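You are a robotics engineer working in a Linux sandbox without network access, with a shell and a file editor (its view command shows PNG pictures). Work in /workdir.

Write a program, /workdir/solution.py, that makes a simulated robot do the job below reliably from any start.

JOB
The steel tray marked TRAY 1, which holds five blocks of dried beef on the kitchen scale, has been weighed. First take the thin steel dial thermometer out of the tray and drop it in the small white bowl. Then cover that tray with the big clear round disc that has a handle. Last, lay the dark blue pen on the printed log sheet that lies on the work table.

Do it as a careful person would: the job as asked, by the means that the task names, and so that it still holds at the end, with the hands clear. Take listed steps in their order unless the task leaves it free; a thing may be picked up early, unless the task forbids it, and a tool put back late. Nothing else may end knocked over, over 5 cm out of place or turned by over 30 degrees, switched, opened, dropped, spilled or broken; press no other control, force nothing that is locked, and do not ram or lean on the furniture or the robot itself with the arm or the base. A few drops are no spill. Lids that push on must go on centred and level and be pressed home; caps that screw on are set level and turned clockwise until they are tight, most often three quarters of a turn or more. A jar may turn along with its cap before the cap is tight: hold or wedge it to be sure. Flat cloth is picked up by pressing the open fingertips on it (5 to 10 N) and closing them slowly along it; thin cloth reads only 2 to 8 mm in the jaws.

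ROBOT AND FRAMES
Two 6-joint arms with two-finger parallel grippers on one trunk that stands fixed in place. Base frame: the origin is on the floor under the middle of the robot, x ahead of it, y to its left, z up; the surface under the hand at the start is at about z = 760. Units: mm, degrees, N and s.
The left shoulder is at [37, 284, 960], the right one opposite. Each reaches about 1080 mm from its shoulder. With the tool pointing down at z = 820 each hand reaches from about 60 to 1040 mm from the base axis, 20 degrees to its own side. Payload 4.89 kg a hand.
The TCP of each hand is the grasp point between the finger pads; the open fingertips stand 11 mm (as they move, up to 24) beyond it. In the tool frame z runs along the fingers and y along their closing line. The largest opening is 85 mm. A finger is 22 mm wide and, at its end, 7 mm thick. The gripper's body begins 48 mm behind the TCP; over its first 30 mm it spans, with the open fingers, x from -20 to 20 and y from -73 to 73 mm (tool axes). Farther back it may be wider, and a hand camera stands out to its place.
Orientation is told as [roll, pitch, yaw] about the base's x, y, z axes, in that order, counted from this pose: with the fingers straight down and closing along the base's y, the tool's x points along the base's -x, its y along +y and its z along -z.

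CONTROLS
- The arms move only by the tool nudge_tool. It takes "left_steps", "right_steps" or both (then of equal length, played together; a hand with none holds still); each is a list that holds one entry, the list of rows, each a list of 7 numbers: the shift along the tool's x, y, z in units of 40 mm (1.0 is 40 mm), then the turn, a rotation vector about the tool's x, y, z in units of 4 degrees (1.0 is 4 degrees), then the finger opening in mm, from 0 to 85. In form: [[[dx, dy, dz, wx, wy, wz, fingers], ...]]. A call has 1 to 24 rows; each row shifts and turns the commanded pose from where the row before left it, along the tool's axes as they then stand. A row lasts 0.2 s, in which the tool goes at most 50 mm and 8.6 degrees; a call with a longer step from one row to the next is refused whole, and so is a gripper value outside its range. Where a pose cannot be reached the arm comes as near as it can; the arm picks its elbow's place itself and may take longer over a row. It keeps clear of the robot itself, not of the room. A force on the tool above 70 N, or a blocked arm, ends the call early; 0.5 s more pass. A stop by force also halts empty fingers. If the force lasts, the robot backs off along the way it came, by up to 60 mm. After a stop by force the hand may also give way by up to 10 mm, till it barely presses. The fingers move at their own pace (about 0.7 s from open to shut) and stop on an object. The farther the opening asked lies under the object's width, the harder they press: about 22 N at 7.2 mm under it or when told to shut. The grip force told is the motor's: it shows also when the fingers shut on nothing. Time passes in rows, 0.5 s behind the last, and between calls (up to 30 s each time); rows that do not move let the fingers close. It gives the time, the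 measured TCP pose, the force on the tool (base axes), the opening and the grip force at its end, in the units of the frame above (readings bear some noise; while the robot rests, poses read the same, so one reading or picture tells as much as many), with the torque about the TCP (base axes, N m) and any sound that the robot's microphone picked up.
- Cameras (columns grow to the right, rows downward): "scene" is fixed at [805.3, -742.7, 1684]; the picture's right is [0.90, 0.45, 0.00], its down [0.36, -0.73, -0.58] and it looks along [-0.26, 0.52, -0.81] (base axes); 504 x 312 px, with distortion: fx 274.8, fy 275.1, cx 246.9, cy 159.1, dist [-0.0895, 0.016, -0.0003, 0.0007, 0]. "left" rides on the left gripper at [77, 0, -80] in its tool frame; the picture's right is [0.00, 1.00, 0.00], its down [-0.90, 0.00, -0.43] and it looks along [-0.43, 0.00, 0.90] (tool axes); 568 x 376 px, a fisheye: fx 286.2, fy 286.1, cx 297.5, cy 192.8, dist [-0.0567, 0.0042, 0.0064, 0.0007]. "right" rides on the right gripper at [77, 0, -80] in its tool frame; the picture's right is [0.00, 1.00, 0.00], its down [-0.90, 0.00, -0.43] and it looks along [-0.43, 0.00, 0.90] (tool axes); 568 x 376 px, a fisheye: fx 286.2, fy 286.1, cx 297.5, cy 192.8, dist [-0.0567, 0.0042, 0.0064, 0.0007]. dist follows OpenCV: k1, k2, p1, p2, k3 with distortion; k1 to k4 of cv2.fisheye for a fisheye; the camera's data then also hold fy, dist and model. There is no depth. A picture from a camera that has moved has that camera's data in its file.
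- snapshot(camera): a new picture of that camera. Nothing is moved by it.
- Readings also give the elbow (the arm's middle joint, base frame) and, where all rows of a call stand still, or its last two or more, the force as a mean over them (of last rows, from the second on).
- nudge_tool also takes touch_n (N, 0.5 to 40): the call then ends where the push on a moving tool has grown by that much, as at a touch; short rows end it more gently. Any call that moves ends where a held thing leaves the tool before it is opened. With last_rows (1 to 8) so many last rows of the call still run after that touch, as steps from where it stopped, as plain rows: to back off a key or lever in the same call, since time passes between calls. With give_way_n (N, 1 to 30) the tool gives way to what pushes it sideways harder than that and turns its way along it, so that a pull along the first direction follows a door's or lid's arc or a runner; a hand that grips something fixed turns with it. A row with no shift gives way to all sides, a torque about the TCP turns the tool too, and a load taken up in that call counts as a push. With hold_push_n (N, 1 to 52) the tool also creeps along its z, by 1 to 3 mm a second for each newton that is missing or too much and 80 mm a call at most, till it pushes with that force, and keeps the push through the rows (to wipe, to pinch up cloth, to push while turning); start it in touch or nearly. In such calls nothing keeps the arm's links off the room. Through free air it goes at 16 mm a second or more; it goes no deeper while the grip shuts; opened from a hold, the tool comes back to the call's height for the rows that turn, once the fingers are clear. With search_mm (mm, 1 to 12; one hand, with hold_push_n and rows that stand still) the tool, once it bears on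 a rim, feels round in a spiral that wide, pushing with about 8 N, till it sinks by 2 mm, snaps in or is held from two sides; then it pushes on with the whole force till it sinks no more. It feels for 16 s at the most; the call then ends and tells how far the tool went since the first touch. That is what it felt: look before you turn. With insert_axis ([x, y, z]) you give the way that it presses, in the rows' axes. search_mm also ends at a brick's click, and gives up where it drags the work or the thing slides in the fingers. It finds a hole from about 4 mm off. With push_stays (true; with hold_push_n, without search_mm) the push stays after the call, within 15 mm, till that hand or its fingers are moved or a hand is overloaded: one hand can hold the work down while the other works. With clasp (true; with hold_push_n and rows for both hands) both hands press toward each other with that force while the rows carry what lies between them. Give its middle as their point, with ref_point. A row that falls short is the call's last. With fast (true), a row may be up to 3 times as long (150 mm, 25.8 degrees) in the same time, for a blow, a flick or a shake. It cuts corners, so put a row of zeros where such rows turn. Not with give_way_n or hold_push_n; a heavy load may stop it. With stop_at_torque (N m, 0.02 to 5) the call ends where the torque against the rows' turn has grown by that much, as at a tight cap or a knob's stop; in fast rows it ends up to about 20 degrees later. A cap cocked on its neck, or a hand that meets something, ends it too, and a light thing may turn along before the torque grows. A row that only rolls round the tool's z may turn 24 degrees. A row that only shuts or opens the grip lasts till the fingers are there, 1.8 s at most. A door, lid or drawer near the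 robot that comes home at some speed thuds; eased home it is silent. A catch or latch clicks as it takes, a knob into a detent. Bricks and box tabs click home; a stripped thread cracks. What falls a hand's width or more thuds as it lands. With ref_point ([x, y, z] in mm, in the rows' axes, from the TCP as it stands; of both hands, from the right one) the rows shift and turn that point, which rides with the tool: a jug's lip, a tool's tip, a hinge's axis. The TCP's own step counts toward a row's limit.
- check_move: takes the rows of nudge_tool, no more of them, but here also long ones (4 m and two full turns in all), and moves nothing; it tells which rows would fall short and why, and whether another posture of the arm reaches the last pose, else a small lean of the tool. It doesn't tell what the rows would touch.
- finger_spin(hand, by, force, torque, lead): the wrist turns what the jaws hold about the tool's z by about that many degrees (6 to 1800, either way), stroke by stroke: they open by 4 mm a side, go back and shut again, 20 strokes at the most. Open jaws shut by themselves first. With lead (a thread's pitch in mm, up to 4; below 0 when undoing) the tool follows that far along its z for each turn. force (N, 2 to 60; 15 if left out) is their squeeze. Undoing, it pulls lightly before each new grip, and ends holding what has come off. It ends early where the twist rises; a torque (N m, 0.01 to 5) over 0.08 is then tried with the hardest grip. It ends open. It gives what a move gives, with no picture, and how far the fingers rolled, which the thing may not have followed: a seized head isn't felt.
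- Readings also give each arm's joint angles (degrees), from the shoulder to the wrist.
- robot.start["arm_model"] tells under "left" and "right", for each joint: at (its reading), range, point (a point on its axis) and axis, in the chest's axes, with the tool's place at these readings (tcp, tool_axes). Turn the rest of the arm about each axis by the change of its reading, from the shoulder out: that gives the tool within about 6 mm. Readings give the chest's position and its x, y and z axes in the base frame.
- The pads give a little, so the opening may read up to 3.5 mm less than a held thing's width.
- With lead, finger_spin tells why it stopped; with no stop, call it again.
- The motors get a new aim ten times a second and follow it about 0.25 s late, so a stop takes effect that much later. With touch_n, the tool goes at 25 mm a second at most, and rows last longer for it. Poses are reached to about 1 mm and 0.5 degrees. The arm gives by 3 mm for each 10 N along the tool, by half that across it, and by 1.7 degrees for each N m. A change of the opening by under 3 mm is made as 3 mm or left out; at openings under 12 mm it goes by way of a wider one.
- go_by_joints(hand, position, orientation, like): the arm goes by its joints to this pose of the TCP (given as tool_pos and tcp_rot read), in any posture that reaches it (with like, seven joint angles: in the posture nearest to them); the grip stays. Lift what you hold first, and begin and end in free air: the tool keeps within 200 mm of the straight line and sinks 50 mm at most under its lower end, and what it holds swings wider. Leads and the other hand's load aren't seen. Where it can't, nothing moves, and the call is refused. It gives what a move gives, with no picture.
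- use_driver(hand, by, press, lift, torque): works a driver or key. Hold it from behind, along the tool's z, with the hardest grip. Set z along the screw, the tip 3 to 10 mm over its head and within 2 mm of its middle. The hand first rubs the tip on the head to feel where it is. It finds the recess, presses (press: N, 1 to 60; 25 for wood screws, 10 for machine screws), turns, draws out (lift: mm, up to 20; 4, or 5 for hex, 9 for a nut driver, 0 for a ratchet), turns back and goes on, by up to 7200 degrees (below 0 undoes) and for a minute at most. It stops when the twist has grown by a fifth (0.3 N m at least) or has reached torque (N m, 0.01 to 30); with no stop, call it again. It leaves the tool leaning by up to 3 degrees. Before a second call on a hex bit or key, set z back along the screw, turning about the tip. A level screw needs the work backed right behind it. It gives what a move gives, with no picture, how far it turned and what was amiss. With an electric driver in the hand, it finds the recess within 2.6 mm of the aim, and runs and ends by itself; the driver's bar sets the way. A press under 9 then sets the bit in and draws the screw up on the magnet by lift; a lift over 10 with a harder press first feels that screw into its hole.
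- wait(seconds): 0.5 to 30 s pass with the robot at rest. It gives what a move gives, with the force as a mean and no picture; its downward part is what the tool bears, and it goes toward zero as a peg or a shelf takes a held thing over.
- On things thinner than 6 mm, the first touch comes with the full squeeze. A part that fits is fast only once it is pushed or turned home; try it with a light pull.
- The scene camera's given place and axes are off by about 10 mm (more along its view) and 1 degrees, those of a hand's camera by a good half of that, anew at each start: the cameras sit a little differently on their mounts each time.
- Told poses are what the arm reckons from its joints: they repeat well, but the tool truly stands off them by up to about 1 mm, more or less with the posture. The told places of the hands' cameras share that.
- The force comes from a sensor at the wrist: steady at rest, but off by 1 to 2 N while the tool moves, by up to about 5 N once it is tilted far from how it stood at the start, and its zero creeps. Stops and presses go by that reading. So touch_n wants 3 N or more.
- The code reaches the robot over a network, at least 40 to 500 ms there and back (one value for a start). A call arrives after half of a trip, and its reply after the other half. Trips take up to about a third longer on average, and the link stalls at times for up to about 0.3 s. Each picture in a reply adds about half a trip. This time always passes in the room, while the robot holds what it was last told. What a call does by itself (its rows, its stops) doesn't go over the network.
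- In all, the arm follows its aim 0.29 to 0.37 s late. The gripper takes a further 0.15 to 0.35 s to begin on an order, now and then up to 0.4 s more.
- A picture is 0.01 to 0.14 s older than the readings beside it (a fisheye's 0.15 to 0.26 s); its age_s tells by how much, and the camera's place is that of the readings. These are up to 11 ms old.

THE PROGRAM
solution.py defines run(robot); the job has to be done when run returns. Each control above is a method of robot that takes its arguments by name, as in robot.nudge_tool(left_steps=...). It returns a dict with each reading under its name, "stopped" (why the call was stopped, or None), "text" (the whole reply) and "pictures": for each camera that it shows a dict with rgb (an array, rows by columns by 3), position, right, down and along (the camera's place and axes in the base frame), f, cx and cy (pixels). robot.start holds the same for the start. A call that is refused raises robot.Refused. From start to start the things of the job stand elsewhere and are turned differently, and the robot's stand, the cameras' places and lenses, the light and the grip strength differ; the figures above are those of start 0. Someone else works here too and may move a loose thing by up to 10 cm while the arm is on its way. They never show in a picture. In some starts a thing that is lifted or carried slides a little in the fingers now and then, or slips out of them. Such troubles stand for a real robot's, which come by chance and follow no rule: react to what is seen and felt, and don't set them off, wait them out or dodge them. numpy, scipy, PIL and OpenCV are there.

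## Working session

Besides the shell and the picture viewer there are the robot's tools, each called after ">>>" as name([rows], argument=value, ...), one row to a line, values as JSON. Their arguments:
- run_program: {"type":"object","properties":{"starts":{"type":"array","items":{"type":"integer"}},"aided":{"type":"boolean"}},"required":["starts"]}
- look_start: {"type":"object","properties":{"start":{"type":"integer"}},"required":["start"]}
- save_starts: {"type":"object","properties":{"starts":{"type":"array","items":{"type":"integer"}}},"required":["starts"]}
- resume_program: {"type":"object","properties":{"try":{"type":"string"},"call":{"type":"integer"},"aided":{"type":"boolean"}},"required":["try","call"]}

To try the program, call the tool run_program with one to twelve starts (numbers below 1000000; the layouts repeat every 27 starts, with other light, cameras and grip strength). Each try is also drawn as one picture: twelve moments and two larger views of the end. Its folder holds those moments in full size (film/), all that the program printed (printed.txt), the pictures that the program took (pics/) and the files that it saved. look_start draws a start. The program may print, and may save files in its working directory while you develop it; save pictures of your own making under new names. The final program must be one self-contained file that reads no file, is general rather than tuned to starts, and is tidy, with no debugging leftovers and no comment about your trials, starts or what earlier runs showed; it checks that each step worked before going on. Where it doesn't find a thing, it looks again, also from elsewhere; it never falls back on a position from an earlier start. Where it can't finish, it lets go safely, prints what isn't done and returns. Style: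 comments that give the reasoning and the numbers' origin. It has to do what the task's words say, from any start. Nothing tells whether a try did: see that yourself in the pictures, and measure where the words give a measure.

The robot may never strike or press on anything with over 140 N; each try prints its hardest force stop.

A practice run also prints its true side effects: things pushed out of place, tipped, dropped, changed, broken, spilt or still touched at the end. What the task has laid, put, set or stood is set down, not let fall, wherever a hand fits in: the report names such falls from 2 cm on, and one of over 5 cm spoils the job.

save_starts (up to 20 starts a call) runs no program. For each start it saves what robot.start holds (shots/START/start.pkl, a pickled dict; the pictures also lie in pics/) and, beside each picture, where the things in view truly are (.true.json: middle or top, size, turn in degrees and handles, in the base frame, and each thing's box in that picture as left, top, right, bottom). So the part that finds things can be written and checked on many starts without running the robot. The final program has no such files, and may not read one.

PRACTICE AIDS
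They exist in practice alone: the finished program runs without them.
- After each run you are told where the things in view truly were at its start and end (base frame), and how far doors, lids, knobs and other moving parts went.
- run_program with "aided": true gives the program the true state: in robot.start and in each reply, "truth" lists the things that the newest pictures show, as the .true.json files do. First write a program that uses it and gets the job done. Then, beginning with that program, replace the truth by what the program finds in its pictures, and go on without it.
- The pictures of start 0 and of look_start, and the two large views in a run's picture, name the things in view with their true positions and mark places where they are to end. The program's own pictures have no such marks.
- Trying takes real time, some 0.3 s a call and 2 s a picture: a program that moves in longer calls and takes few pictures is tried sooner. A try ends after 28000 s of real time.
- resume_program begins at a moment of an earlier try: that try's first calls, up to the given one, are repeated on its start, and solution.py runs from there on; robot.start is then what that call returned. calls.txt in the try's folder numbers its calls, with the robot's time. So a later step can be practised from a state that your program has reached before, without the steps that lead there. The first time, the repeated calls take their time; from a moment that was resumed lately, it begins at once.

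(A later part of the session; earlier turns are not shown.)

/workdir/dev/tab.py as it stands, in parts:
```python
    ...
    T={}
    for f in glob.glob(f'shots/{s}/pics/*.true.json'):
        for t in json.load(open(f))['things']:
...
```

View /workdir/view/s0_scene.png

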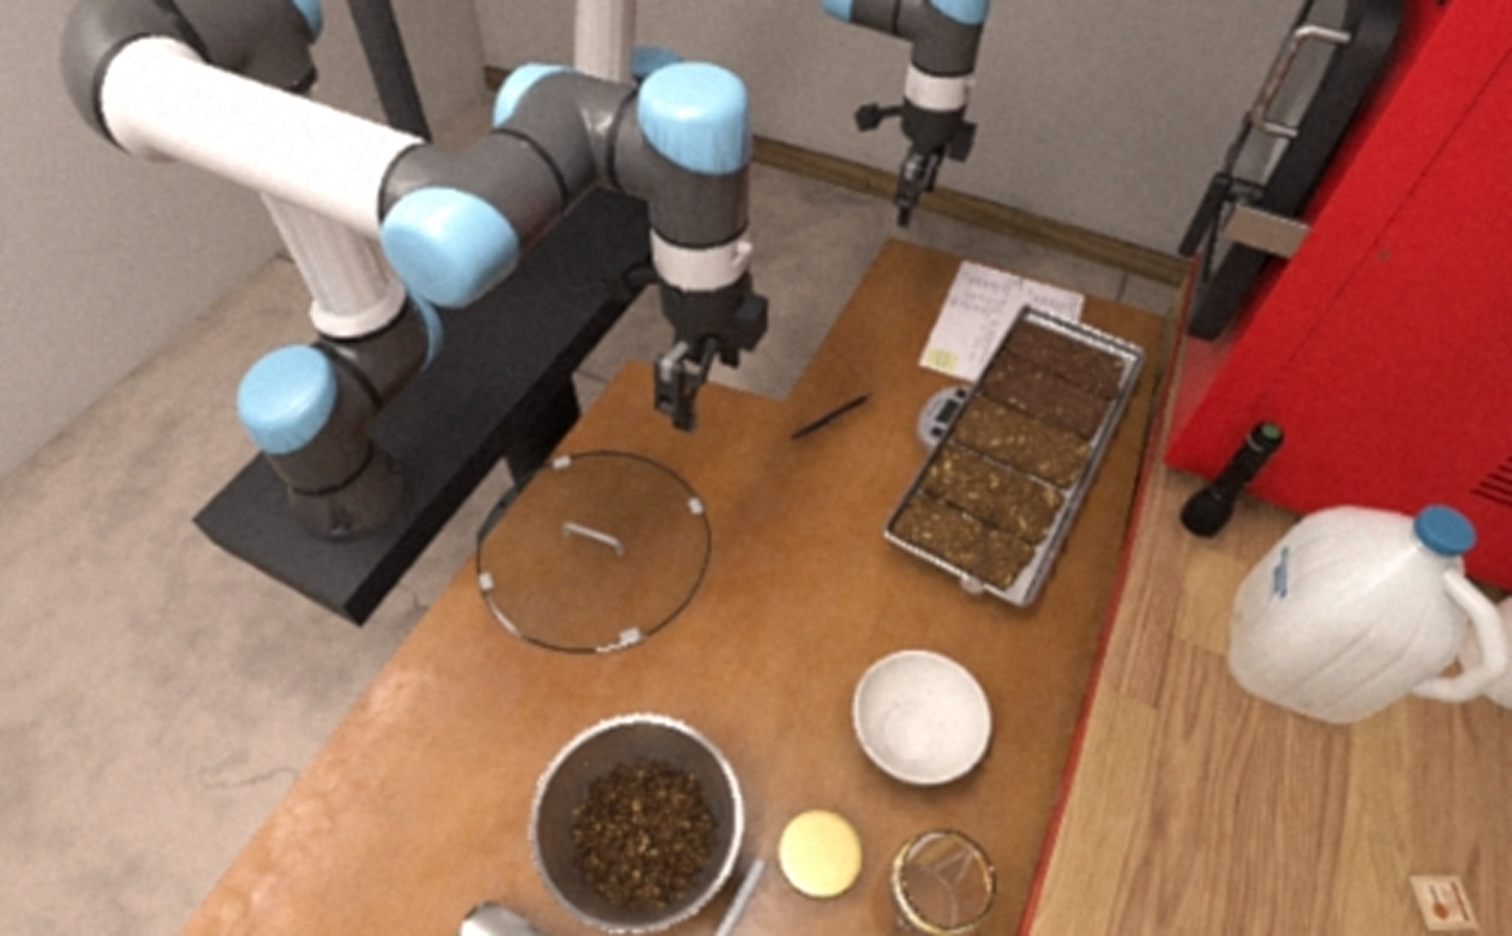

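View /workdir/view/s0_left.png

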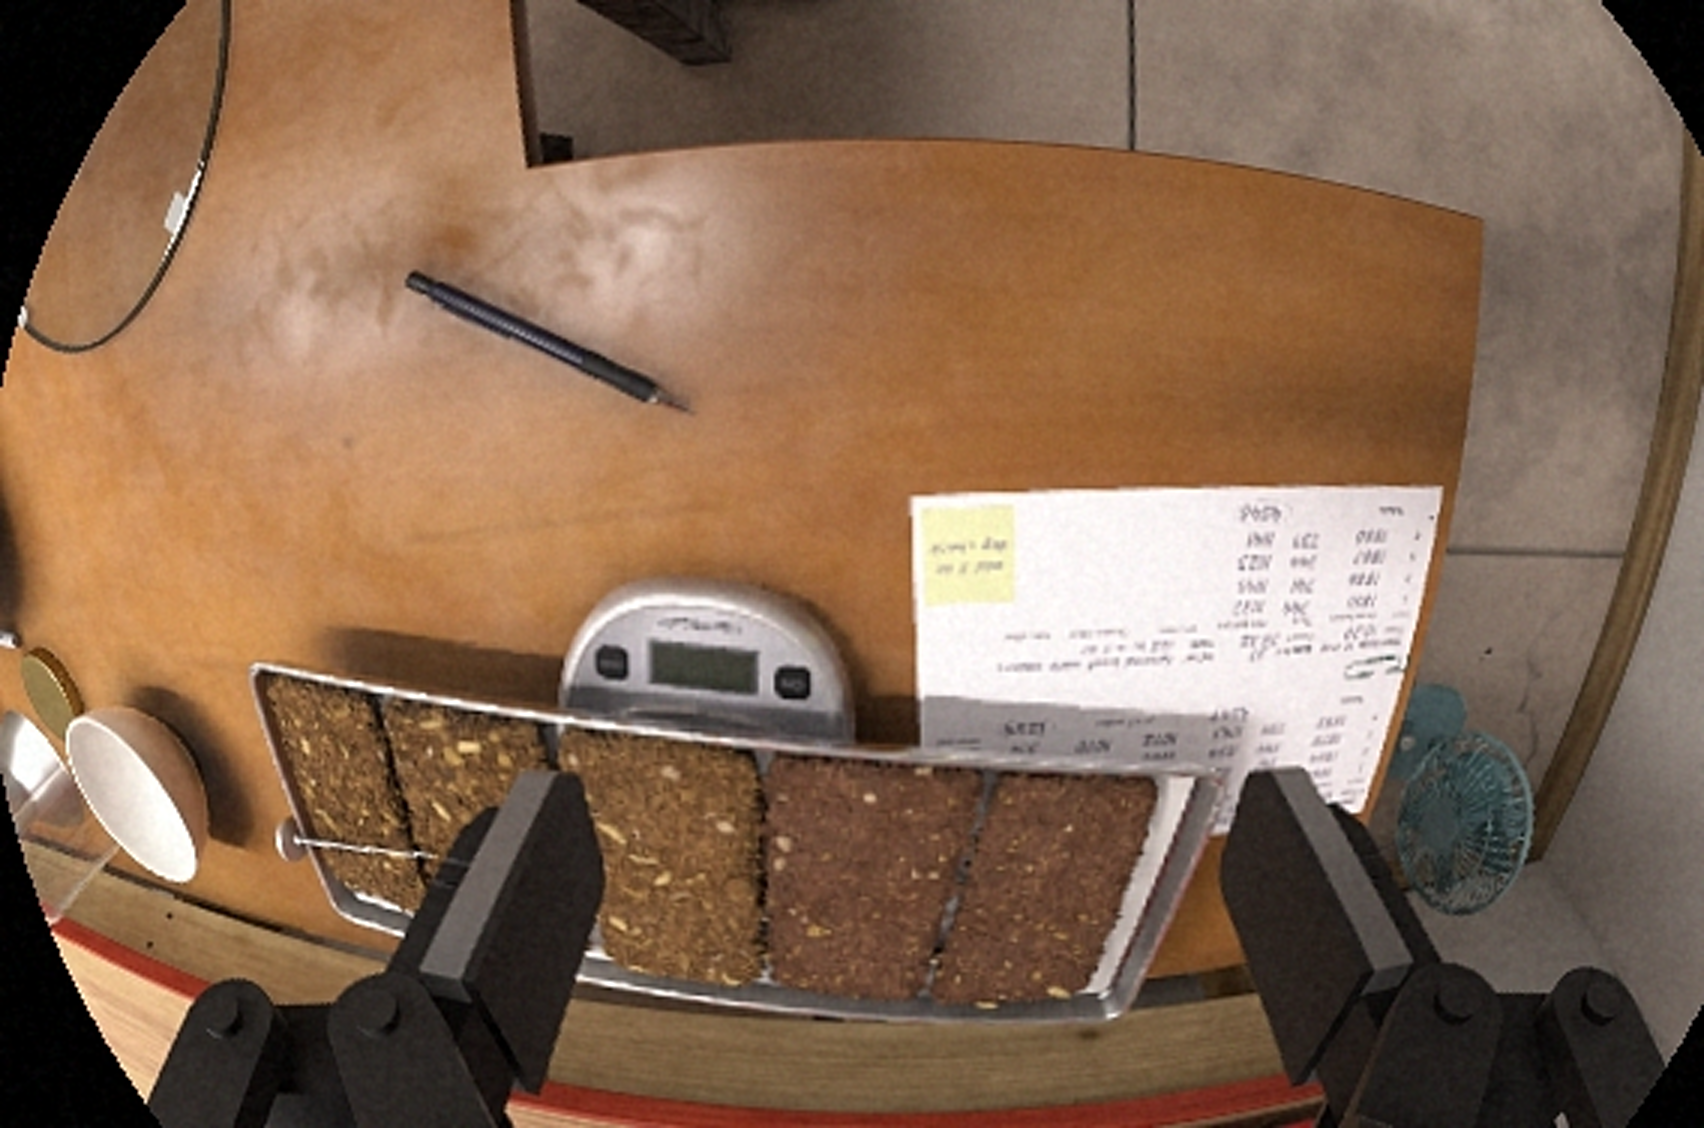

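View /workdir/view/s0_right.png

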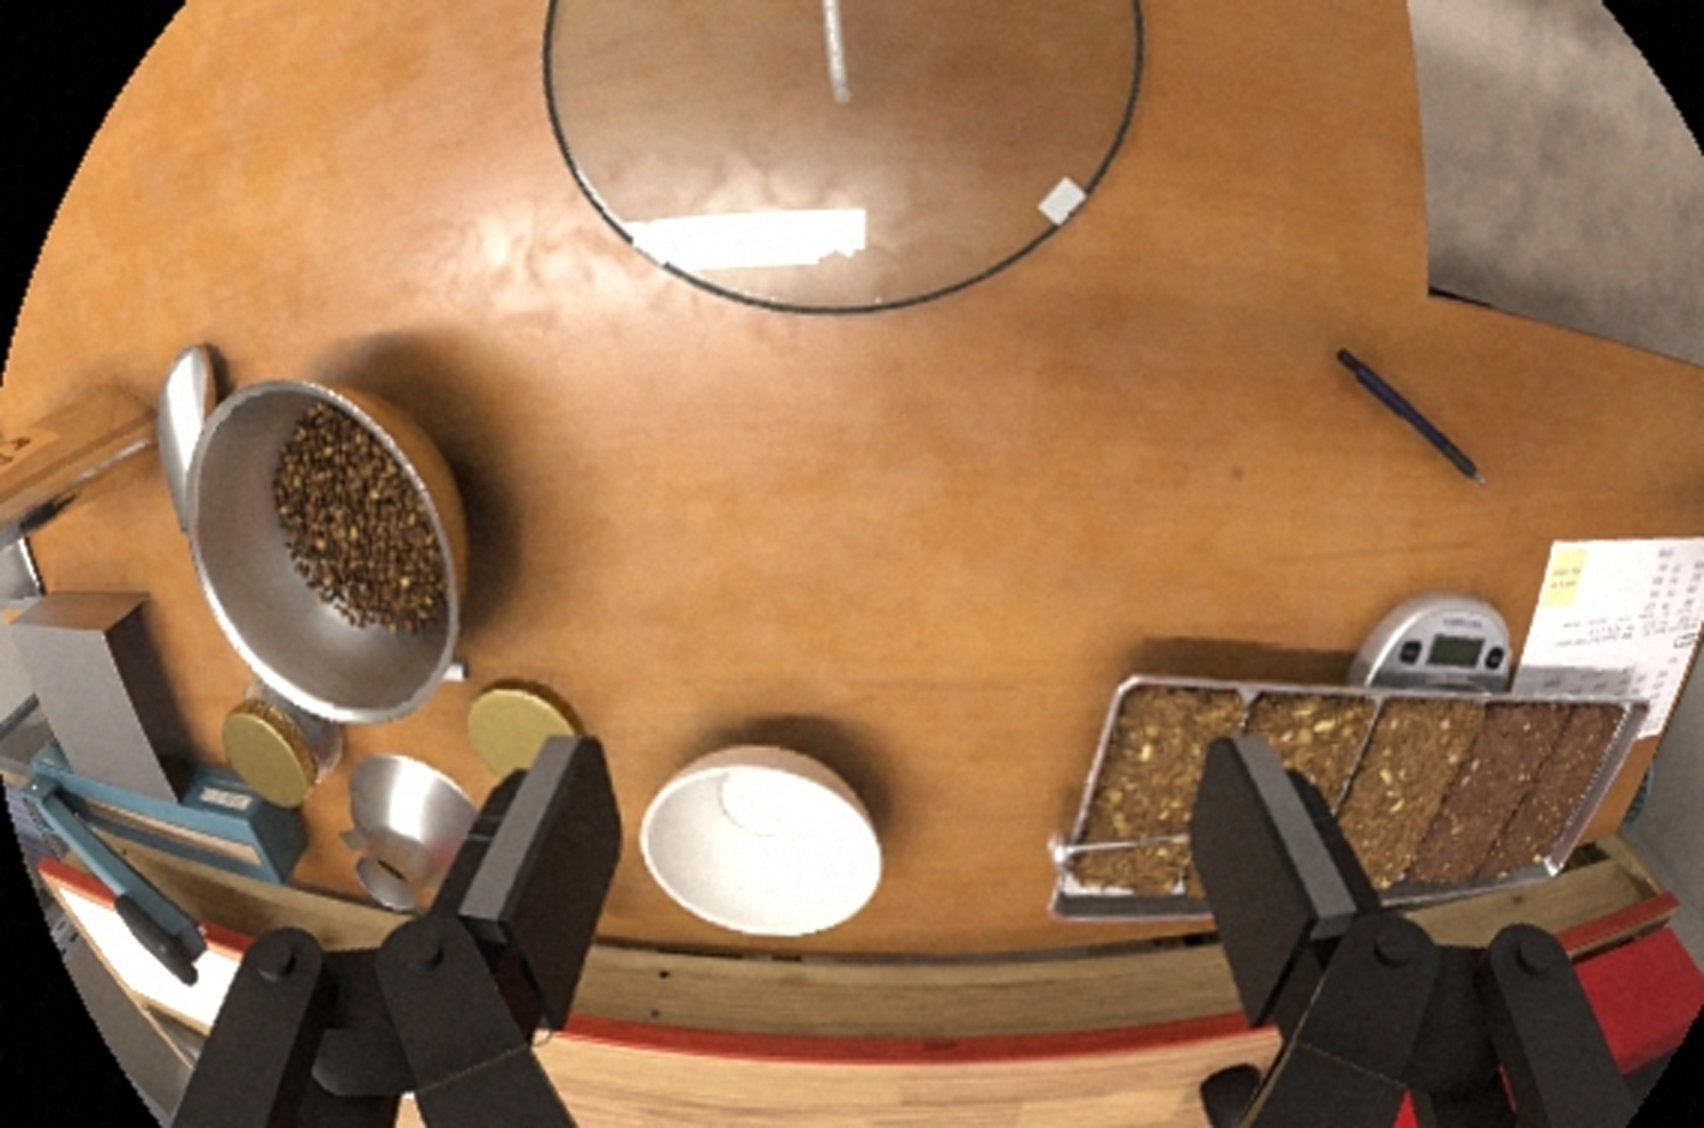

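```bash
cd /workdir; python3 - <<'E'
import cv2,numpy as np
for c in ['scene']:
  for k in range(3):
    ims=[]
    for s in range(9*k,9*k+9):
        im=cv2.imread(f'shots/{s}/pics/000_{c}.png'); cv2.putText(im,str(s),(5,20),0,0.7,(0,255,255),2); ims.append(cv2.resize(im,(560,347)))
    cv2.imwrite(f'view/m_{c}{k}.png',np.vstack([np.hstack(ims[i*3:i*3+3]) for i in range(3)]))
import json,glob
seen={}
for s in range(40):
    for f in glob.glob(f'shots/{s}/pics/*.true.json'):
        for t in json.load(open(f))['things']:
            if t['name'] in('dryer door','door latch','mixing bowl','marker pen','quart jar','jar lid','paper clip'):
                seen.setdefault(t['name'],{}).setdefault(s,t)
for n in seen:
    for s in list(seen[n])[:4]: print(s,seen[n][s])
for s in range(0,40):
    print(s,[ (json.load(open(f'shots/{s}/pics/000_{c}.json'))['position'],json.load(open(f'shots/{s}/pics/000_{c}.json'))['f'],cv2.imread(f'shots/{s}/pics/000_{c}.png').shape[:2]) for c in ['scene','left','right']])
E
```

```text
0 {'name': 'door latch', 'centre': [935.0, 93.0, 1213.0], 'handles': [[925.0, 95.0, 1180.0]], 'moves': 'turns', 'axis': [1.0, 0.0, 0.0], 'pivot': [965.0, 95.0, 1235.0], 'now': 0.0, 'shut_open': [0.0, 90.0], 'box': [392, 56, 422, 87]}
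1 {'name': 'door latch', 'centre': [935.0, 43.0, 1213.0], 'handles': [[925.0, 45.0, 1180.0]], 'moves': 'turns', 'axis': [1.0, 0.0, 0.0], 'pivot': [965.0, 45.0, 1235.0], 'now': 0.0, 'shut_open': [0.0, 90.0], 'box': [353, 12, 381, 49]}
2 {'name': 'door latch', 'centre': [985.0, 93.0, 1213.0], 'handles': [[975.0, 95.0, 1180.0]], 'moves': 'turns', 'axis': [1.0, 0.0, 0.0], 'pivot': [1015.0, 95.0, 1235.0], 'now': 0.0, 'shut_open': [0.0, 90.0], 'box': [414, 22, 450, 61]}
4 {'name': 'door latch', 'centre': [935.0, 93.0, 1213.0], 'handles': [[925.0, 95.0, 1180.0]], 'moves': 'turns', 'axis': [1.0, 0.0, 0.0], 'pivot': [964.0, 95.0, 1235.0], 'now': 0.0, 'shut_open': [0.0, 90.0], 'box': [417, 5, 451, 46]}
0 {'name': 'paper clip', 'centre': [751.0, 459.0, 761.0], 'size': [46.0, 12.0, 1.0], 'yaw': -86.0, 'tilt': 1, 'foot_top_z': [760.0, 762.0]}
7 {'name': 'paper clip', 'centre': [751.0, 459.0, 761.0], 'size': [46.0, 12.0, 1.0], 'yaw': -86.0, 'tilt': 1, 'foot_top_z': [760.0, 762.0]}
14 {'name': 'paper clip', 'centre': [751.0, 459.0, 761.0], 'size': [46.0, 12.0, 1.0], 'yaw': -86.0, 'tilt': 1, 'foot_top_z': [760.0, 762.0]}
19 {'name': 'paper clip', 'centre': [751.0, 459.0, 761.0], 'size': [46.0, 12.0, 1.0], 'yaw': -86.0, 'tilt': 1, 'foot_top_z': [760.0, 762.0]}
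2 {'name': 'dryer door', 'centre': [1032.0, 269.0, 1236.0], 'handles': [[977.0, 95.0, 1350.0]], 'moves': 'turns', 'axis': [0.0, 0.0, -1.0], 'pivot': [1029.0, 481.0, 1235.0], 'now': 0.0, 'shut_open': [0.0, 115.0], 'box': [404, -8, 484, 95]}
14 {'name': 'dryer door', 'centre': [982.0, 269.0, 1236.0], 'handles': [[927.0, 95.0, 1350.0]], 'moves': 'turns', 'axis': [0.0, 0.0, -1.0], 'pivot': [979.0, 481.0, 1235.0], 'now': 0.0, 'shut_open': [0.0, 115.0], 'box': [263, 37, 288, 56]}
19 {'name': 'dryer door', 'centre': [982.0, 269.0, 1236.0], 'handles': [[927.0, 95.0, 1350.0]], 'moves': 'turns', 'axis': [0.0, 0.0, -1.0], 'pivot': [979.0, 481.0, 1235.0], 'now': 0.0, 'shut_open': [0.0, 115.0], 'box': [396, -5, 456, 107]}
29 {'name': 'dryer door', 'centre': [1032.0, 269.0, 1236.0], 'handles': [[977.0, 95.0, 1350.0]], 'moves': 'turns', 'axis': [0.0, 0.0, -1.0], 'pivot': [1029.0, 481.0, 1235.0], 'now': 0.0, 'shut_open': [0.0, 115.0], 'box': [45, 99, 215, 331]}
3 {'name': 'mixing bowl', 'centre': [630.0, -610.0, 810.0], 'size': [210.0, 207.0, 100.0], 'yaw': -90.0, 'tilt': 0, 'foot_top_z': [760.0, 860.0], 'box': [175, 82, 222, 116]}
4 {'name': 'mixing bowl', 'centre': [630.0, -610.0, 810.0], 'size': [210.0, 207.0, 100.0], 'yaw': -90.0, 'tilt': 0, 'foot_top_z': [760.0, 860.0], 'box': [169, 283, 286, 327]}
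6 {'name': 'mixing bowl', 'centre': [680.0, -610.0, 810.0], 'size': [210.0, 207.0, 100.0], 'yaw': -90.0, 'tilt': 0, 'foot_top_z': [760.0, 860.0], 'box': [212, 41, 257, 77]}
11 {'name': 'mixing bowl', 'centre': [680.0, -610.0, 810.0], 'size': [210.0, 207.0, 100.0], 'yaw': -90.0, 'tilt': 0, 'foot_top_z': [760.0, 860.0], 'box': [218, 47, 262, 82]}
4 {'name': 'jar lid', 'centre': [805.0, -540.0, 768.0], 'size': [90.0, 88.0, 16.0], 'yaw': -90.0, 'tilt': 0, 'foot_top_z': [760.0, 776.0], 'box': [313, 323, 333, 327]}
17 {'name': 'jar lid', 'centre': [805.0, -490.0, 768.0], 'size': [90.0, 88.0, 16.0], 'yaw': -90.0, 'tilt': 0, 'foot_top_z': [760.0, 776.0], 'box': [276, 284, 311, 318]}
18 {'name': 'jar lid', 'centre': [855.0, -590.0, 768.0], 'size': [90.0, 88.0, 16.0], 'yaw': -90.0, 'tilt': 0, 'foot_top_z': [760.0, 776.0], 'box': [176, 79, 197, 95]}
21 {'name': 'jar lid', 'centre': [805.0, -540.0, 768.0], 'size': [90.0, 88.0, 16.0], 'yaw': -90.0, 'tilt': 0, 'foot_top_z': [760.0, 776.0], 'box': [166, 103, 186, 114]}
4 {'name': 'marker pen', 'centre': [749.0, -637.0, 768.0], 'size': [14.0, 14.0, 124.0], 'yaw': 178.0, 'tilt': 89, 'foot_top_z': [757.0, 779.0]}
27 {'name': 'quart jar', 'centre': [915.0, -545.0, 843.0], 'size': [94.0, 94.0, 166.0], 'yaw': -90.0, 'tilt': 0, 'foot_top_z': [760.0, 926.0], 'box': [170, 58, 196, 97]}
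0 [([805.3, -742.7, 1684.0], 274.8, (312, 504)), ([526.9, 192.2, 1128.0], 286.2, (376, 568)), ([470.3, -285.0, 1200.8], 286.2, (376, 568))]
1 [([564.4, -779.7, 1603.3], 323.9, (312, 504)), ([466.2, 135.7, 1131.1], 286.2, (376, 568)), ([416.9, -261.3, 1153.5], 286.2, (376, 568))]
2 [([706.4, -736.3, 1556.8], 308.0, (312, 504)), ([574.8, 186.3, 1142.3], 286.2, (376, 568)), ([444.2, -205.4, 1203.2], 286.2, (376, 568))]
3 [([1037.7, 1001.1, 1575.3], 394.7, (312, 504)), ([464.4, 146.4, 1220.9], 286.2, (376, 568)), ([449.5, -335.0, 1148.0], 286.2, (376, 568))]
4 [([752.5, -869.4, 1502.4], 359.4, (312, 504)), ([452.9, 184.0, 1185.7], 286.2, (376, 568)), ([487.1, -365.1, 1160.6], 286.2, (376, 568))]
5 [([582.7, -768.0, 1606.6], 306.4, (312, 504)), ([446.7, 201.0, 1181.2], 286.2, (376, 568)), ([414.9, -265.6, 1197.6], 286.2, (376, 568))]
6 [([459.9, 779.0, 1974.5], 371.7, (312, 504)), ([479.5, 307.6, 1187.7], 286.2, (376, 568)), ([560.5, -317.9, 1211.1], 286.2, (376, 568))]
7 [([692.8, -1434.8, 1847.5], 394.7, (312, 504)), ([444.0, 208.6, 1122.5], 286.2, (376, 568)), ([467.2, -244.9, 1121.8], 286.2, (376, 568))]
8 [([604.7, -821.8, 1574.6], 340.0, (312, 504)), ([434.3, 230.8, 1124.3], 286.2, (376, 568)), ([449.0, -195.7, 1218.5], 286.2, (376, 568))]
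9 [([439.4, -886.7, 1448.9], 365.6, (312, 504)), ([506.6, 217.0, 1139.1], 286.2, (376, 568)), ([576.4, -231.0, 1146.1], 286.2, (376, 568))]
10 [([980.5, 445.4, 1693.6], 295.8, (312, 504)), ([460.2, 160.6, 1201.6], 286.2, (376, 568)), ([425.5, -250.2, 1189.4], 286.2, (376, 568))]
11 [([782.5, 554.0, 1739.5], 290.7, (312, 504)), ([460.5, 158.2, 1195.7], 286.2, (376, 568)), ([544.4, -330.2, 1216.5], 286.2, (376, 568))]
12 [([798.1, -800.5, 1461.9], 302.0, (312, 504)), ([467.1, 136.2, 1196.2], 286.2, (376, 568)), ([523.9, -274.9, 1187.2], 286.2, (376, 568))]
13 [([968.7, 1039.5, 1798.7], 394.7, (312, 504)), ([437.0, 223.0, 1183.2], 286.2, (376, 568)), ([534.8, -264.1, 1210.7], 286.2, (376, 568))]
14 [([24.4, -748.3, 1432.6], 374.4, (312, 504)), ([523.9, 261.6, 1133.7], 286.2, (376, 568)), ([433.6, -232.1, 1170.5], 286.2, (376, 568))]
15 [([790.8, 532.5, 1739.9], 309.1, (312, 504)), ([454.5, 179.6, 1203.5], 286.2, (376, 568)), ([440.5, -212.9, 1222.3], 286.2, (376, 568))]
16 [([386.7, 768.2, 2018.6], 394.7, (312, 504)), ([448.1, 196.8, 1170.1], 286.2, (376, 568)), ([452.7, -186.6, 1150.8], 286.2, (376, 568))]
17 [([786.2, -1052.0, 1702.0], 394.7, (312, 504)), ([432.2, 234.7, 1201.2], 286.2, (376, 568)), ([541.0, -276.4, 1193.3], 286.2, (376, 568))]
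18 [([746.8, 568.1, 1707.0], 306.3, (312, 504)), ([509.0, 220.3, 1228.4], 286.2, (376, 568)), ([586.8, -326.4, 1159.4], 286.2, (376, 568))]
19 [([816.7, -782.8, 1620.7], 366.4, (312, 504)), ([590.5, 277.8, 1154.5], 286.2, (376, 568)), ([526.8, -349.8, 1161.8], 286.2, (376, 568))]
20 [([723.9, -828.9, 1529.0], 292.5, (312, 504)), ([465.2, 141.8, 1225.8], 286.2, (376, 568)), ([428.3, -241.6, 1202.8], 286.2, (376, 568))]
21 [([875.9, 798.8, 1451.5], 322.1, (312, 504)), ([451.7, 186.9, 1167.4], 286.2, (376, 568)), ([567.8, -301.4, 1189.0], 286.2, (376, 568))]
22 [([812.3, -698.7, 1659.7], 274.3, (312, 504)), ([467.9, 130.3, 1188.3], 286.2, (376, 568)), ([471.2, -234.4, 1181.8], 286.2, (376, 568))]
23 [([943.9, 406.9, 1744.8], 294.6, (312, 504)), ([512.6, 134.4, 1121.4], 286.2, (376, 568)), ([476.4, -276.4, 1159.2], 286.2, (376, 568))]
24 [([997.2, 551.6, 1610.8], 294.9, (312, 504)), ([515.1, 142.1, 1144.2], 286.2, (376, 568)), ([573.1, -439.3, 1206.0], 286.2, (376, 568))]
25 [([879.5, 774.7, 1460.4], 313.7, (312, 504)), ([459.5, 163.7, 1163.2], 286.2, (376, 568)), ([584.7, -263.1, 1147.3], 286.2, (376, 568))]
26 [([818.4, 635.4, 1617.8], 298.5, (312, 504)), ([431.0, 237.4, 1147.9], 286.2, (376, 568)), ([514.8, -320.1, 1212.9], 286.2, (376, 568))]
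27 [([743.4, 527.3, 1776.9], 292.5, (312, 504)), ([446.9, 201.4, 1211.6], 286.2, (376, 568)), ([570.1, -356.0, 1198.0], 286.2, (376, 568))]
28 [([899.5, 402.9, 1729.4], 312.8, (312, 504)), ([460.5, 159.8, 1119.6], 286.2, (376, 568)), ([569.1, -292.7, 1119.9], 286.2, (376, 568))]
29 [([974.1, 419.6, 1656.8], 271.7, (312, 504)), ([568.3, 250.8, 1171.8], 286.2, (376, 568)), ([569.8, -283.2, 1153.0], 286.2, (376, 568))]
30 [([775.4, -1002.5, 1827.9], 394.7, (312, 504)), ([520.6, 140.6, 1134.0], 286.2, (376, 568)), ([511.9, -278.7, 1217.7], 286.2, (376, 568))]
31 [([756.8, -911.2, 1432.4], 376.9, (312, 504)), ([439.7, 216.2, 1166.6], 286.2, (376, 568)), ([474.3, -281.5, 1150.7], 286.2, (376, 568))]
32 [([926.1, 823.9, 1878.8], 383.7, (312, 504)), ([491.9, 251.2, 1202.3], 286.2, (376, 568)), ([493.7, -296.4, 1131.7], 286.2, (376, 568))]
33 [([1073.4, 679.0, 1956.4], 388.4, (312, 504)), ([441.4, 213.9, 1139.2], 286.2, (376, 568)), ([565.4, -314.3, 1171.1], 286.2, (376, 568))]
34 [([979.3, -1190.7, 2075.0], 394.7, (312, 504)), ([492.8, 228.1, 1225.4], 286.2, (376, 568)), ([563.6, -251.4, 1181.4], 286.2, (376, 568))]
35 [([937.3, 543.3, 1753.9], 312.1, (312, 504)), ([447.6, 197.3, 1185.4], 286.2, (376, 568)), ([544.7, -186.4, 1154.1], 286.2, (376, 568))]
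36 [([754.1, -873.8, 1472.1], 338.3, (312, 504)), ([524.1, 298.2, 1151.9], 286.2, (376, 568)), ([457.0, -170.3, 1160.0], 286.2, (376, 568))]
37 [([1035.1, 610.9, 1526.4], 309.0, (312, 504)), ([577.2, 266.4, 1121.8], 286.2, (376, 568)), ([483.3, -276.0, 1138.9], 286.2, (376, 568))]
38 [([970.2, 523.2, 1712.7], 304.0, (312, 504)), ([541.8, 197.2, 1198.6], 286.2, (376, 568)), ([529.2, -312.5, 1146.1], 286.2, (376, 568))]
39 [([911.1, 413.1, 1691.2], 268.5, (312, 504)), ([567.6, 284.5, 1152.9], 286.2, (376, 568)), ([598.6, -317.1, 1146.5], 286.2, (376, 568))]
```

View /workdir/view/m_scene0.png

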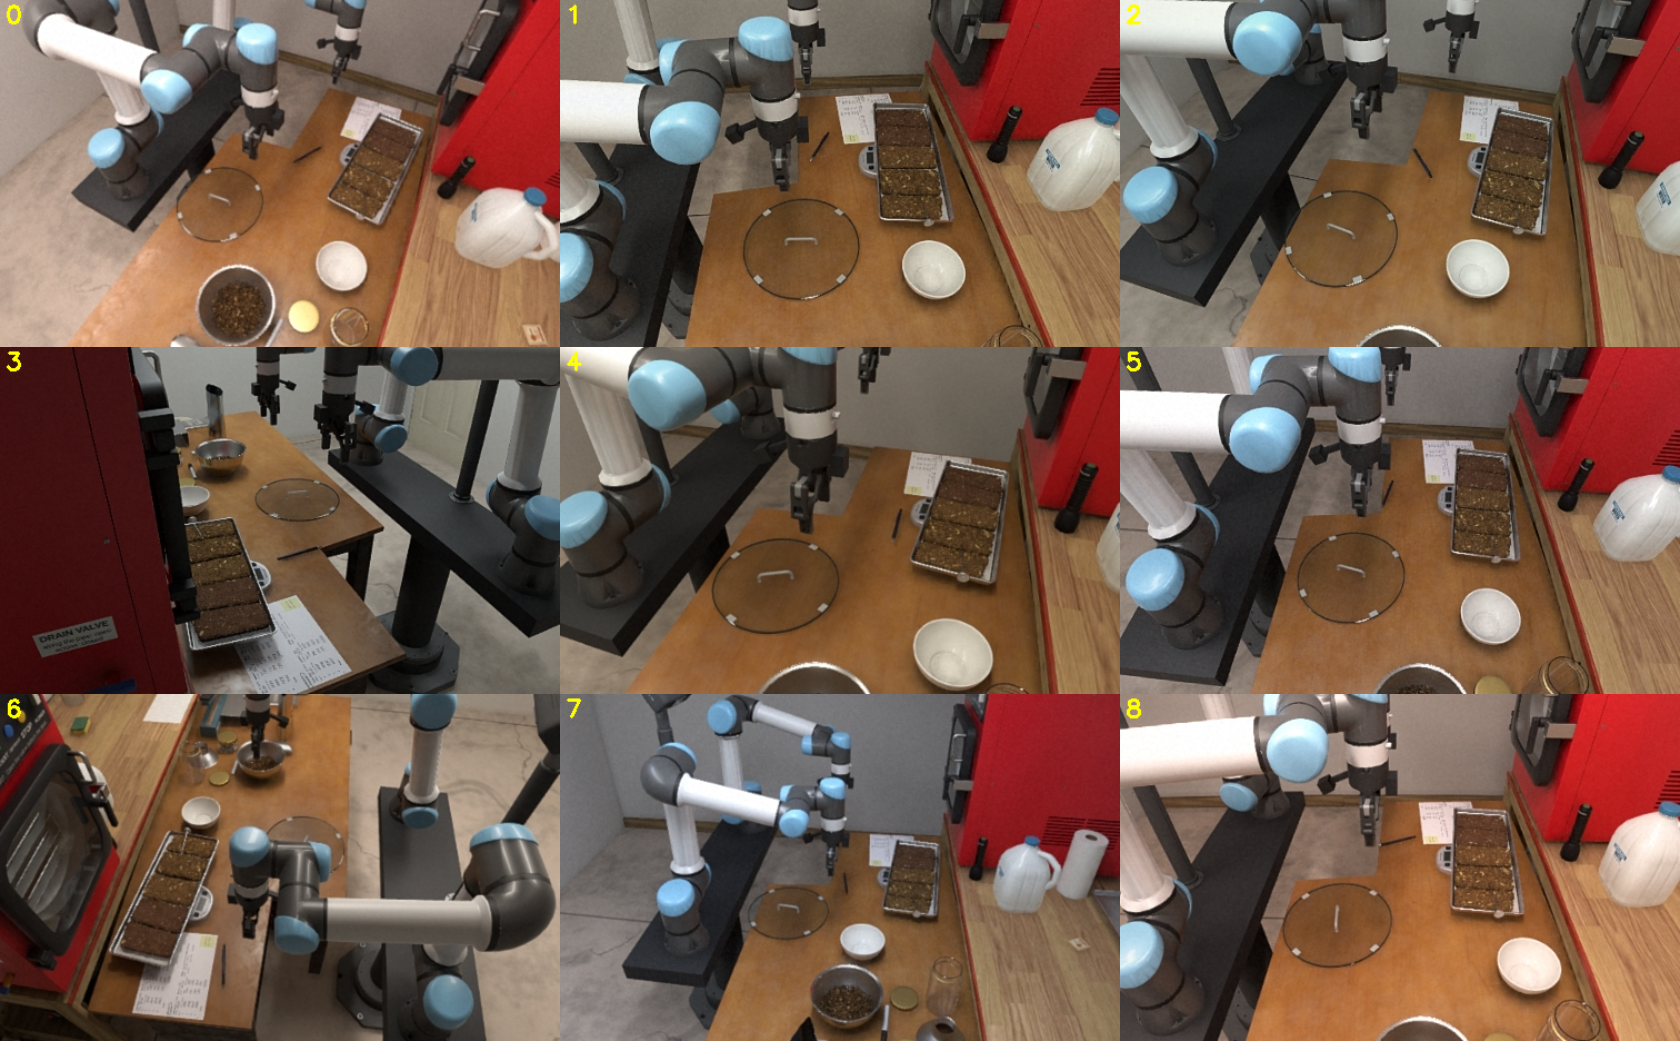

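View /workdir/view/m_scene1.png

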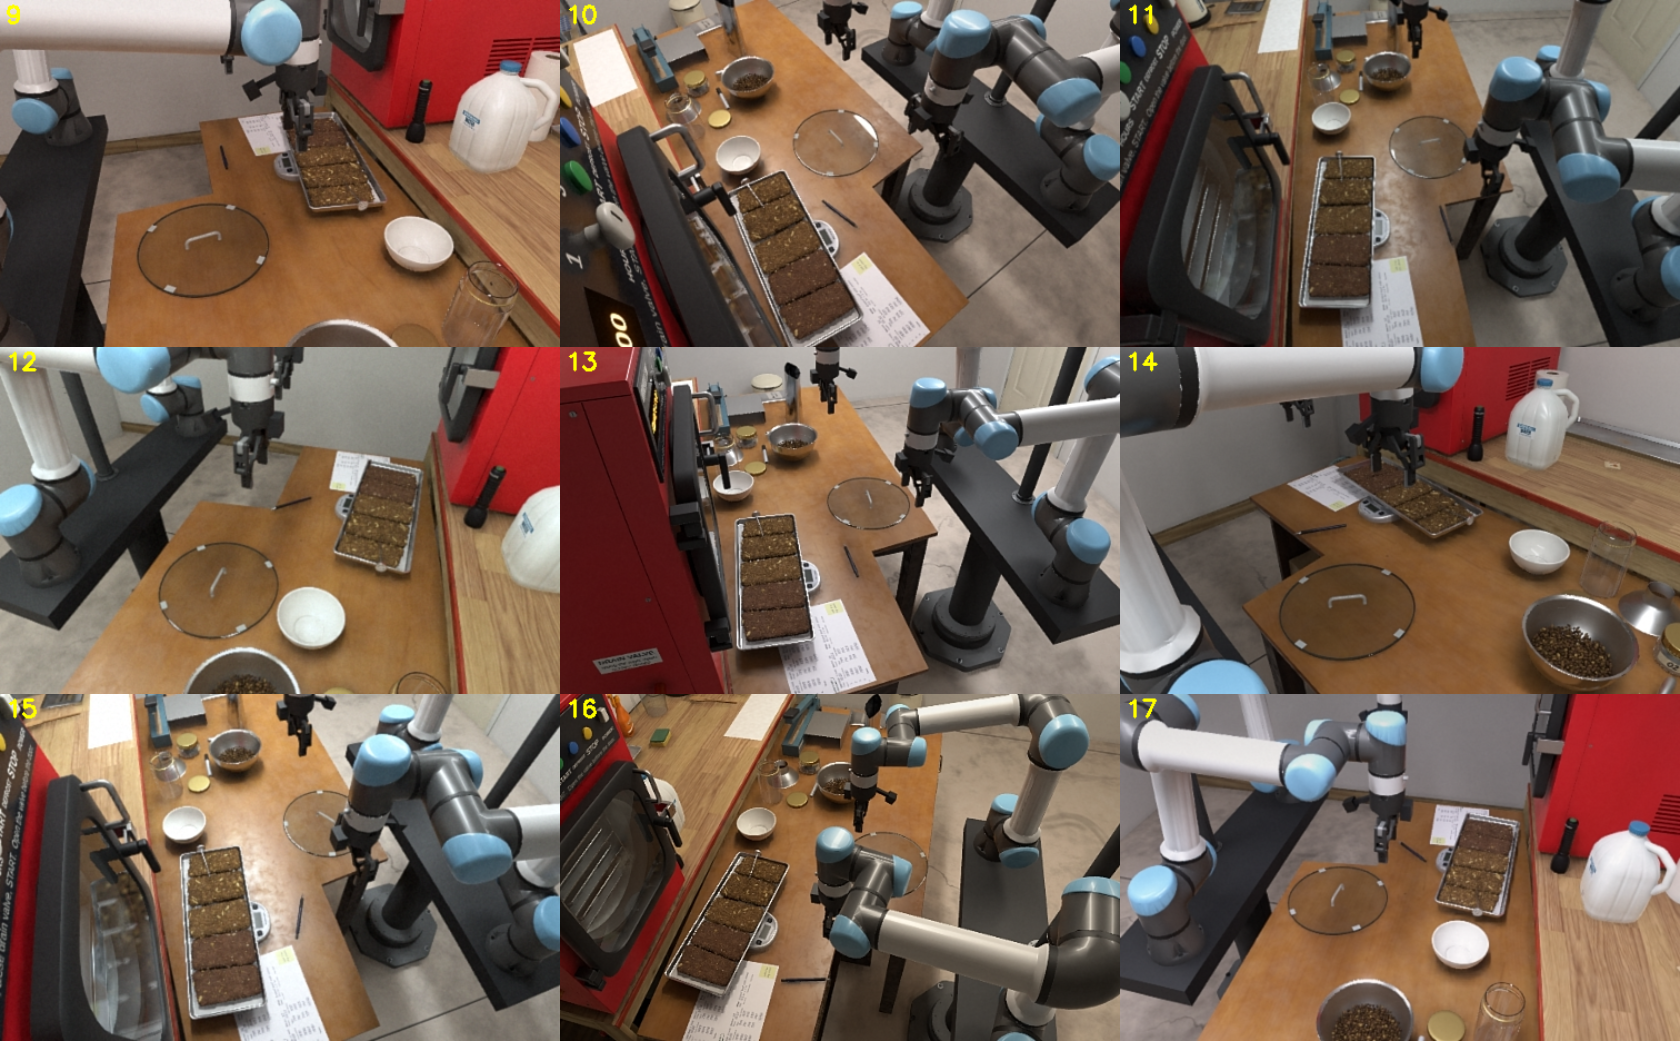

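View /workdir/view/m_scene2.png

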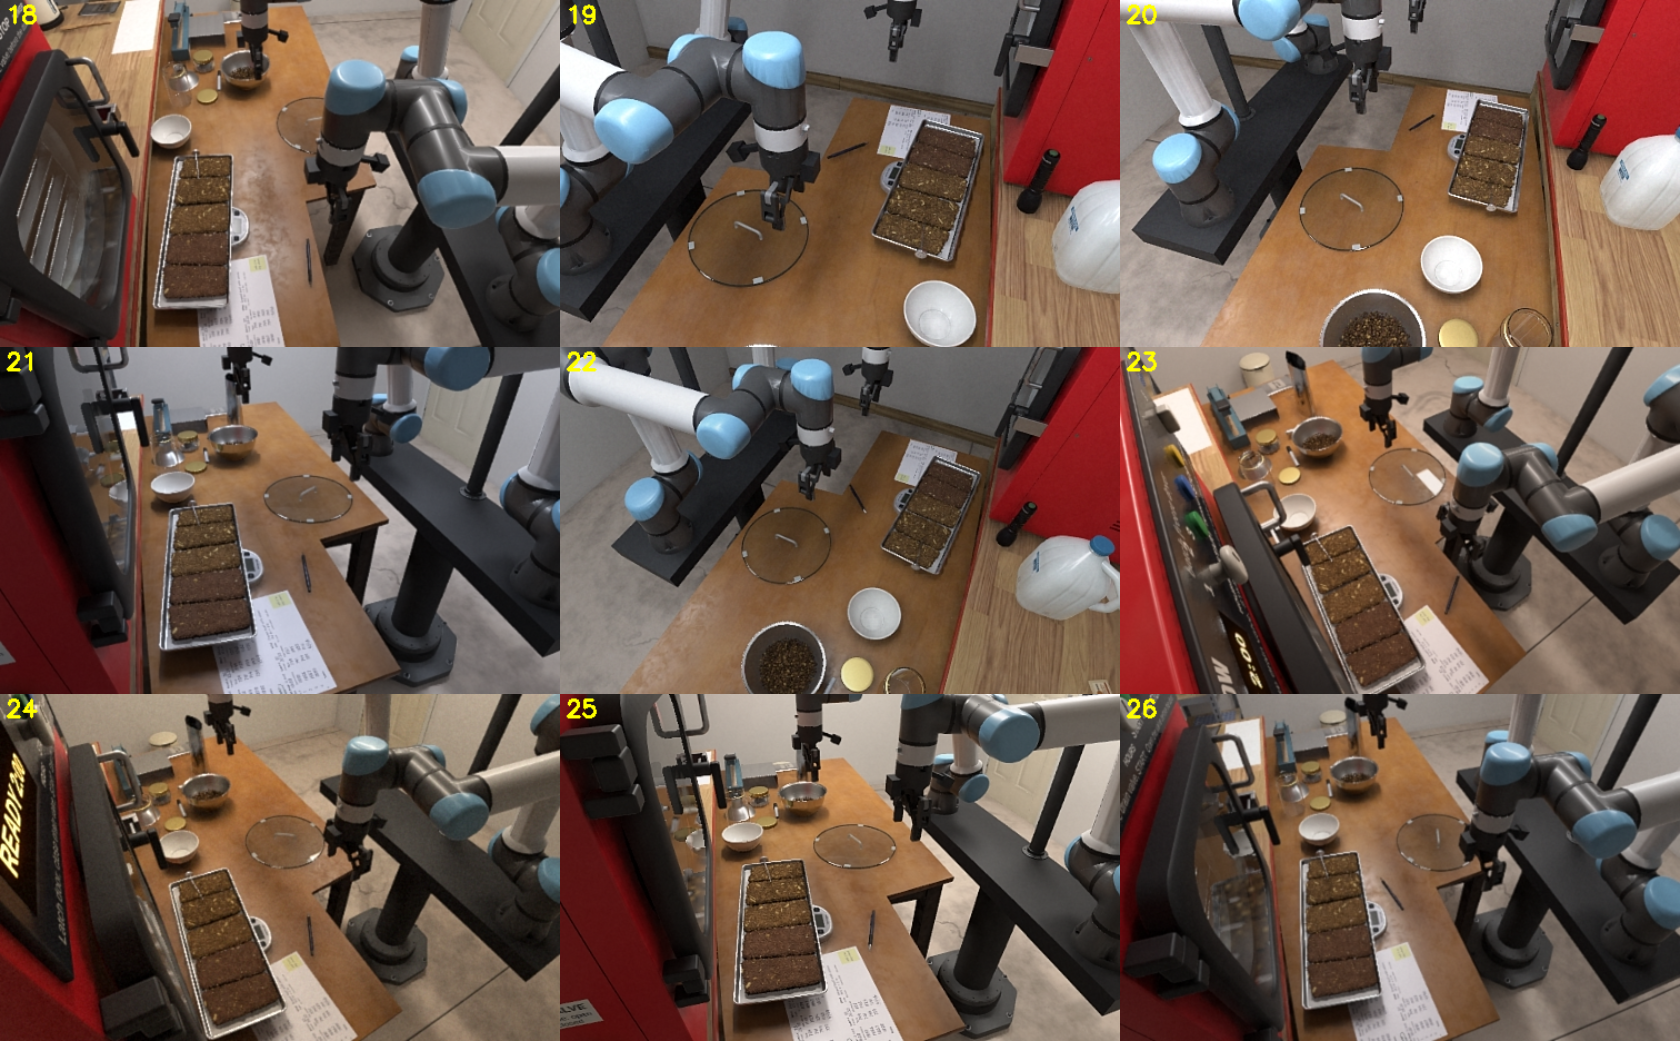

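```bash
cd /workdir; cat > dev/base.py <<'E'
import numpy as np, cv2, pickle
from scipy.spatial.transform import Rotation as Rot
DOWN=np.diag([-1.,1,-1])
def ori(yaw=0,lean=0,roll=0):
    # lean>0: fingers point away from the camera's side
    return (Rot.from_euler('z',yaw,degrees=True)*Rot.from_euler('y',-lean,degrees=True)*Rot.from_euler('x',roll,degrees=True)).as_matrix()@DOWN
class Bot:
    def __init__(s,robot):
        s.r=robot; s.st=robot.start; s.grip={'left':85,'right':85}; s.log=[]; s.truth={}; s.note(robot.start)
    def note(s,r):
        for t in r.get('truth',[]) or []:
            s.truth[t['name']]=t
        if 'left_tool_pos' in r and 'right_tool_pos' in r: s.st=r
        else: s.st={**s.st,**r}
    def pose(s,h):
        return np.array(s.st[h+'_tool_pos'],float),Rot.from_euler('xyz',s.st[h+'_tcp_rot'],degrees=True).as_matrix()@DOWN
    def move(s,h,p=None,R=None,grip=None,step=40,turn=8,**kw):
        p0,R0=s.pose(h)
        p=p0 if p is None else np.array(p,float); R=R0 if R is None else R
        if grip is not None: s.grip[h]=grip
        rv=Rot.from_matrix(R0.T@R).as_rotvec()
        n=int(max(1,np.ceil(np.linalg.norm(p-p0)/step),np.ceil(np.degrees(np.linalg.norm(rv))/turn)))
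        rows=[]
        for i in range(n):
            Ri=R0@Rot.from_rotvec(rv*i/n).as_matrix()
            rows.append([*(Ri.T@(p-p0)/n/40),*(np.degrees(rv)/n/4),s.grip[h]])
        rows=[[float(x) for x in r] for r in rows]
        for k in range(0,n,24):
            r=s.r.nudge_tool(**{h+'_steps':[rows[k:k+24]]},**kw); s.note(r)
            if r['stopped']: print('STOP',r['stopped']); break
        q,Q=s.pose(h)
        print(h,'t',r['time'],'to',p.round(1),'err',(q-p).round(1),np.degrees(Rot.from_matrix(Q.T@R).as_rotvec()).round(1),'F',r[h+'_contact_force'],'w',r[h+'_grip_width'],r[h+'_grip_force'],'pics',list(r.get('pictures',{})))
        return r
    def snap(s,c,tag=''):
        r=s.r.snapshot(camera=c); s.note(r)
        s.log.append(dict(tag=tag,cam=c,pic=r['pictures'][c],st={k:v for k,v in s.st.items() if k not in('pictures','truth','arm_model')},truth=dict(s.truth)))
        return r
    def save(s):
        pickle.dump(s.log,open('log.pkl','wb'))
E
cat dev/base.py > solution.py; cat >> solution.py <<'E'
def run(robot):
    b=Bot(robot)
    print(type(robot.start['truth']), list(b.truth))
    T=b.truth
    th=np.array(T['dial thermometer']['centre']); di=np.array(T['clear baffle disc']['centre'])
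    r=b.move('right',[760,-200,1000],ori(0))
    print(r['text']); print(r.keys())
    r=b.snap('right','over'); print(r['text']); print(r.keys())
    b.move('right',[th[0],th[1]-50,900],ori(0)); b.snap('right','th0')
    b.move('right',[th[0],th[1]-50,880],ori(90)); b.snap('right','th90'); b.snap('scene','th90')
    b.move('right',[th[0],th[1]-55,870],ori(90,25)); b.snap('right','th90l')
    b.move('right',[th[0]-20,th[1]-55,870],ori(0,25)); b.snap('right','th0l')
    b.move('right',[700,-250,950],ori(0,45)); b.snap('right','back')
    b.move('right',[di[0]+60,di[1],1000],ori(0)); b.snap('right','disc')
    b.move('right',[di[0],di[1],850],ori(0)); b.snap('right','disc1')
    b.move('right',[di[0],di[1],850],ori(90,20)); b.snap('right','disc2')
    b.move('right',[di[0]+100,di[1]+100,830],ori(45,20)); b.snap('right','disc3')
    b.move('right',[600,-350,1000],ori(0))
    r=b.move('right',grip=0); print(r['text']); b.snap('right','shut')
    b.move('left',[720,120,1000],ori(0,0)); b.snap('left','tray')
    b.move('left',[700,120,1000],ori(0,45)); b.snap('left','dryer')
    print(robot.check_move(left_steps=[[[-8,0,4,0,0,0,85]]]))
    b.save()
E
```

```text
(no output)
```

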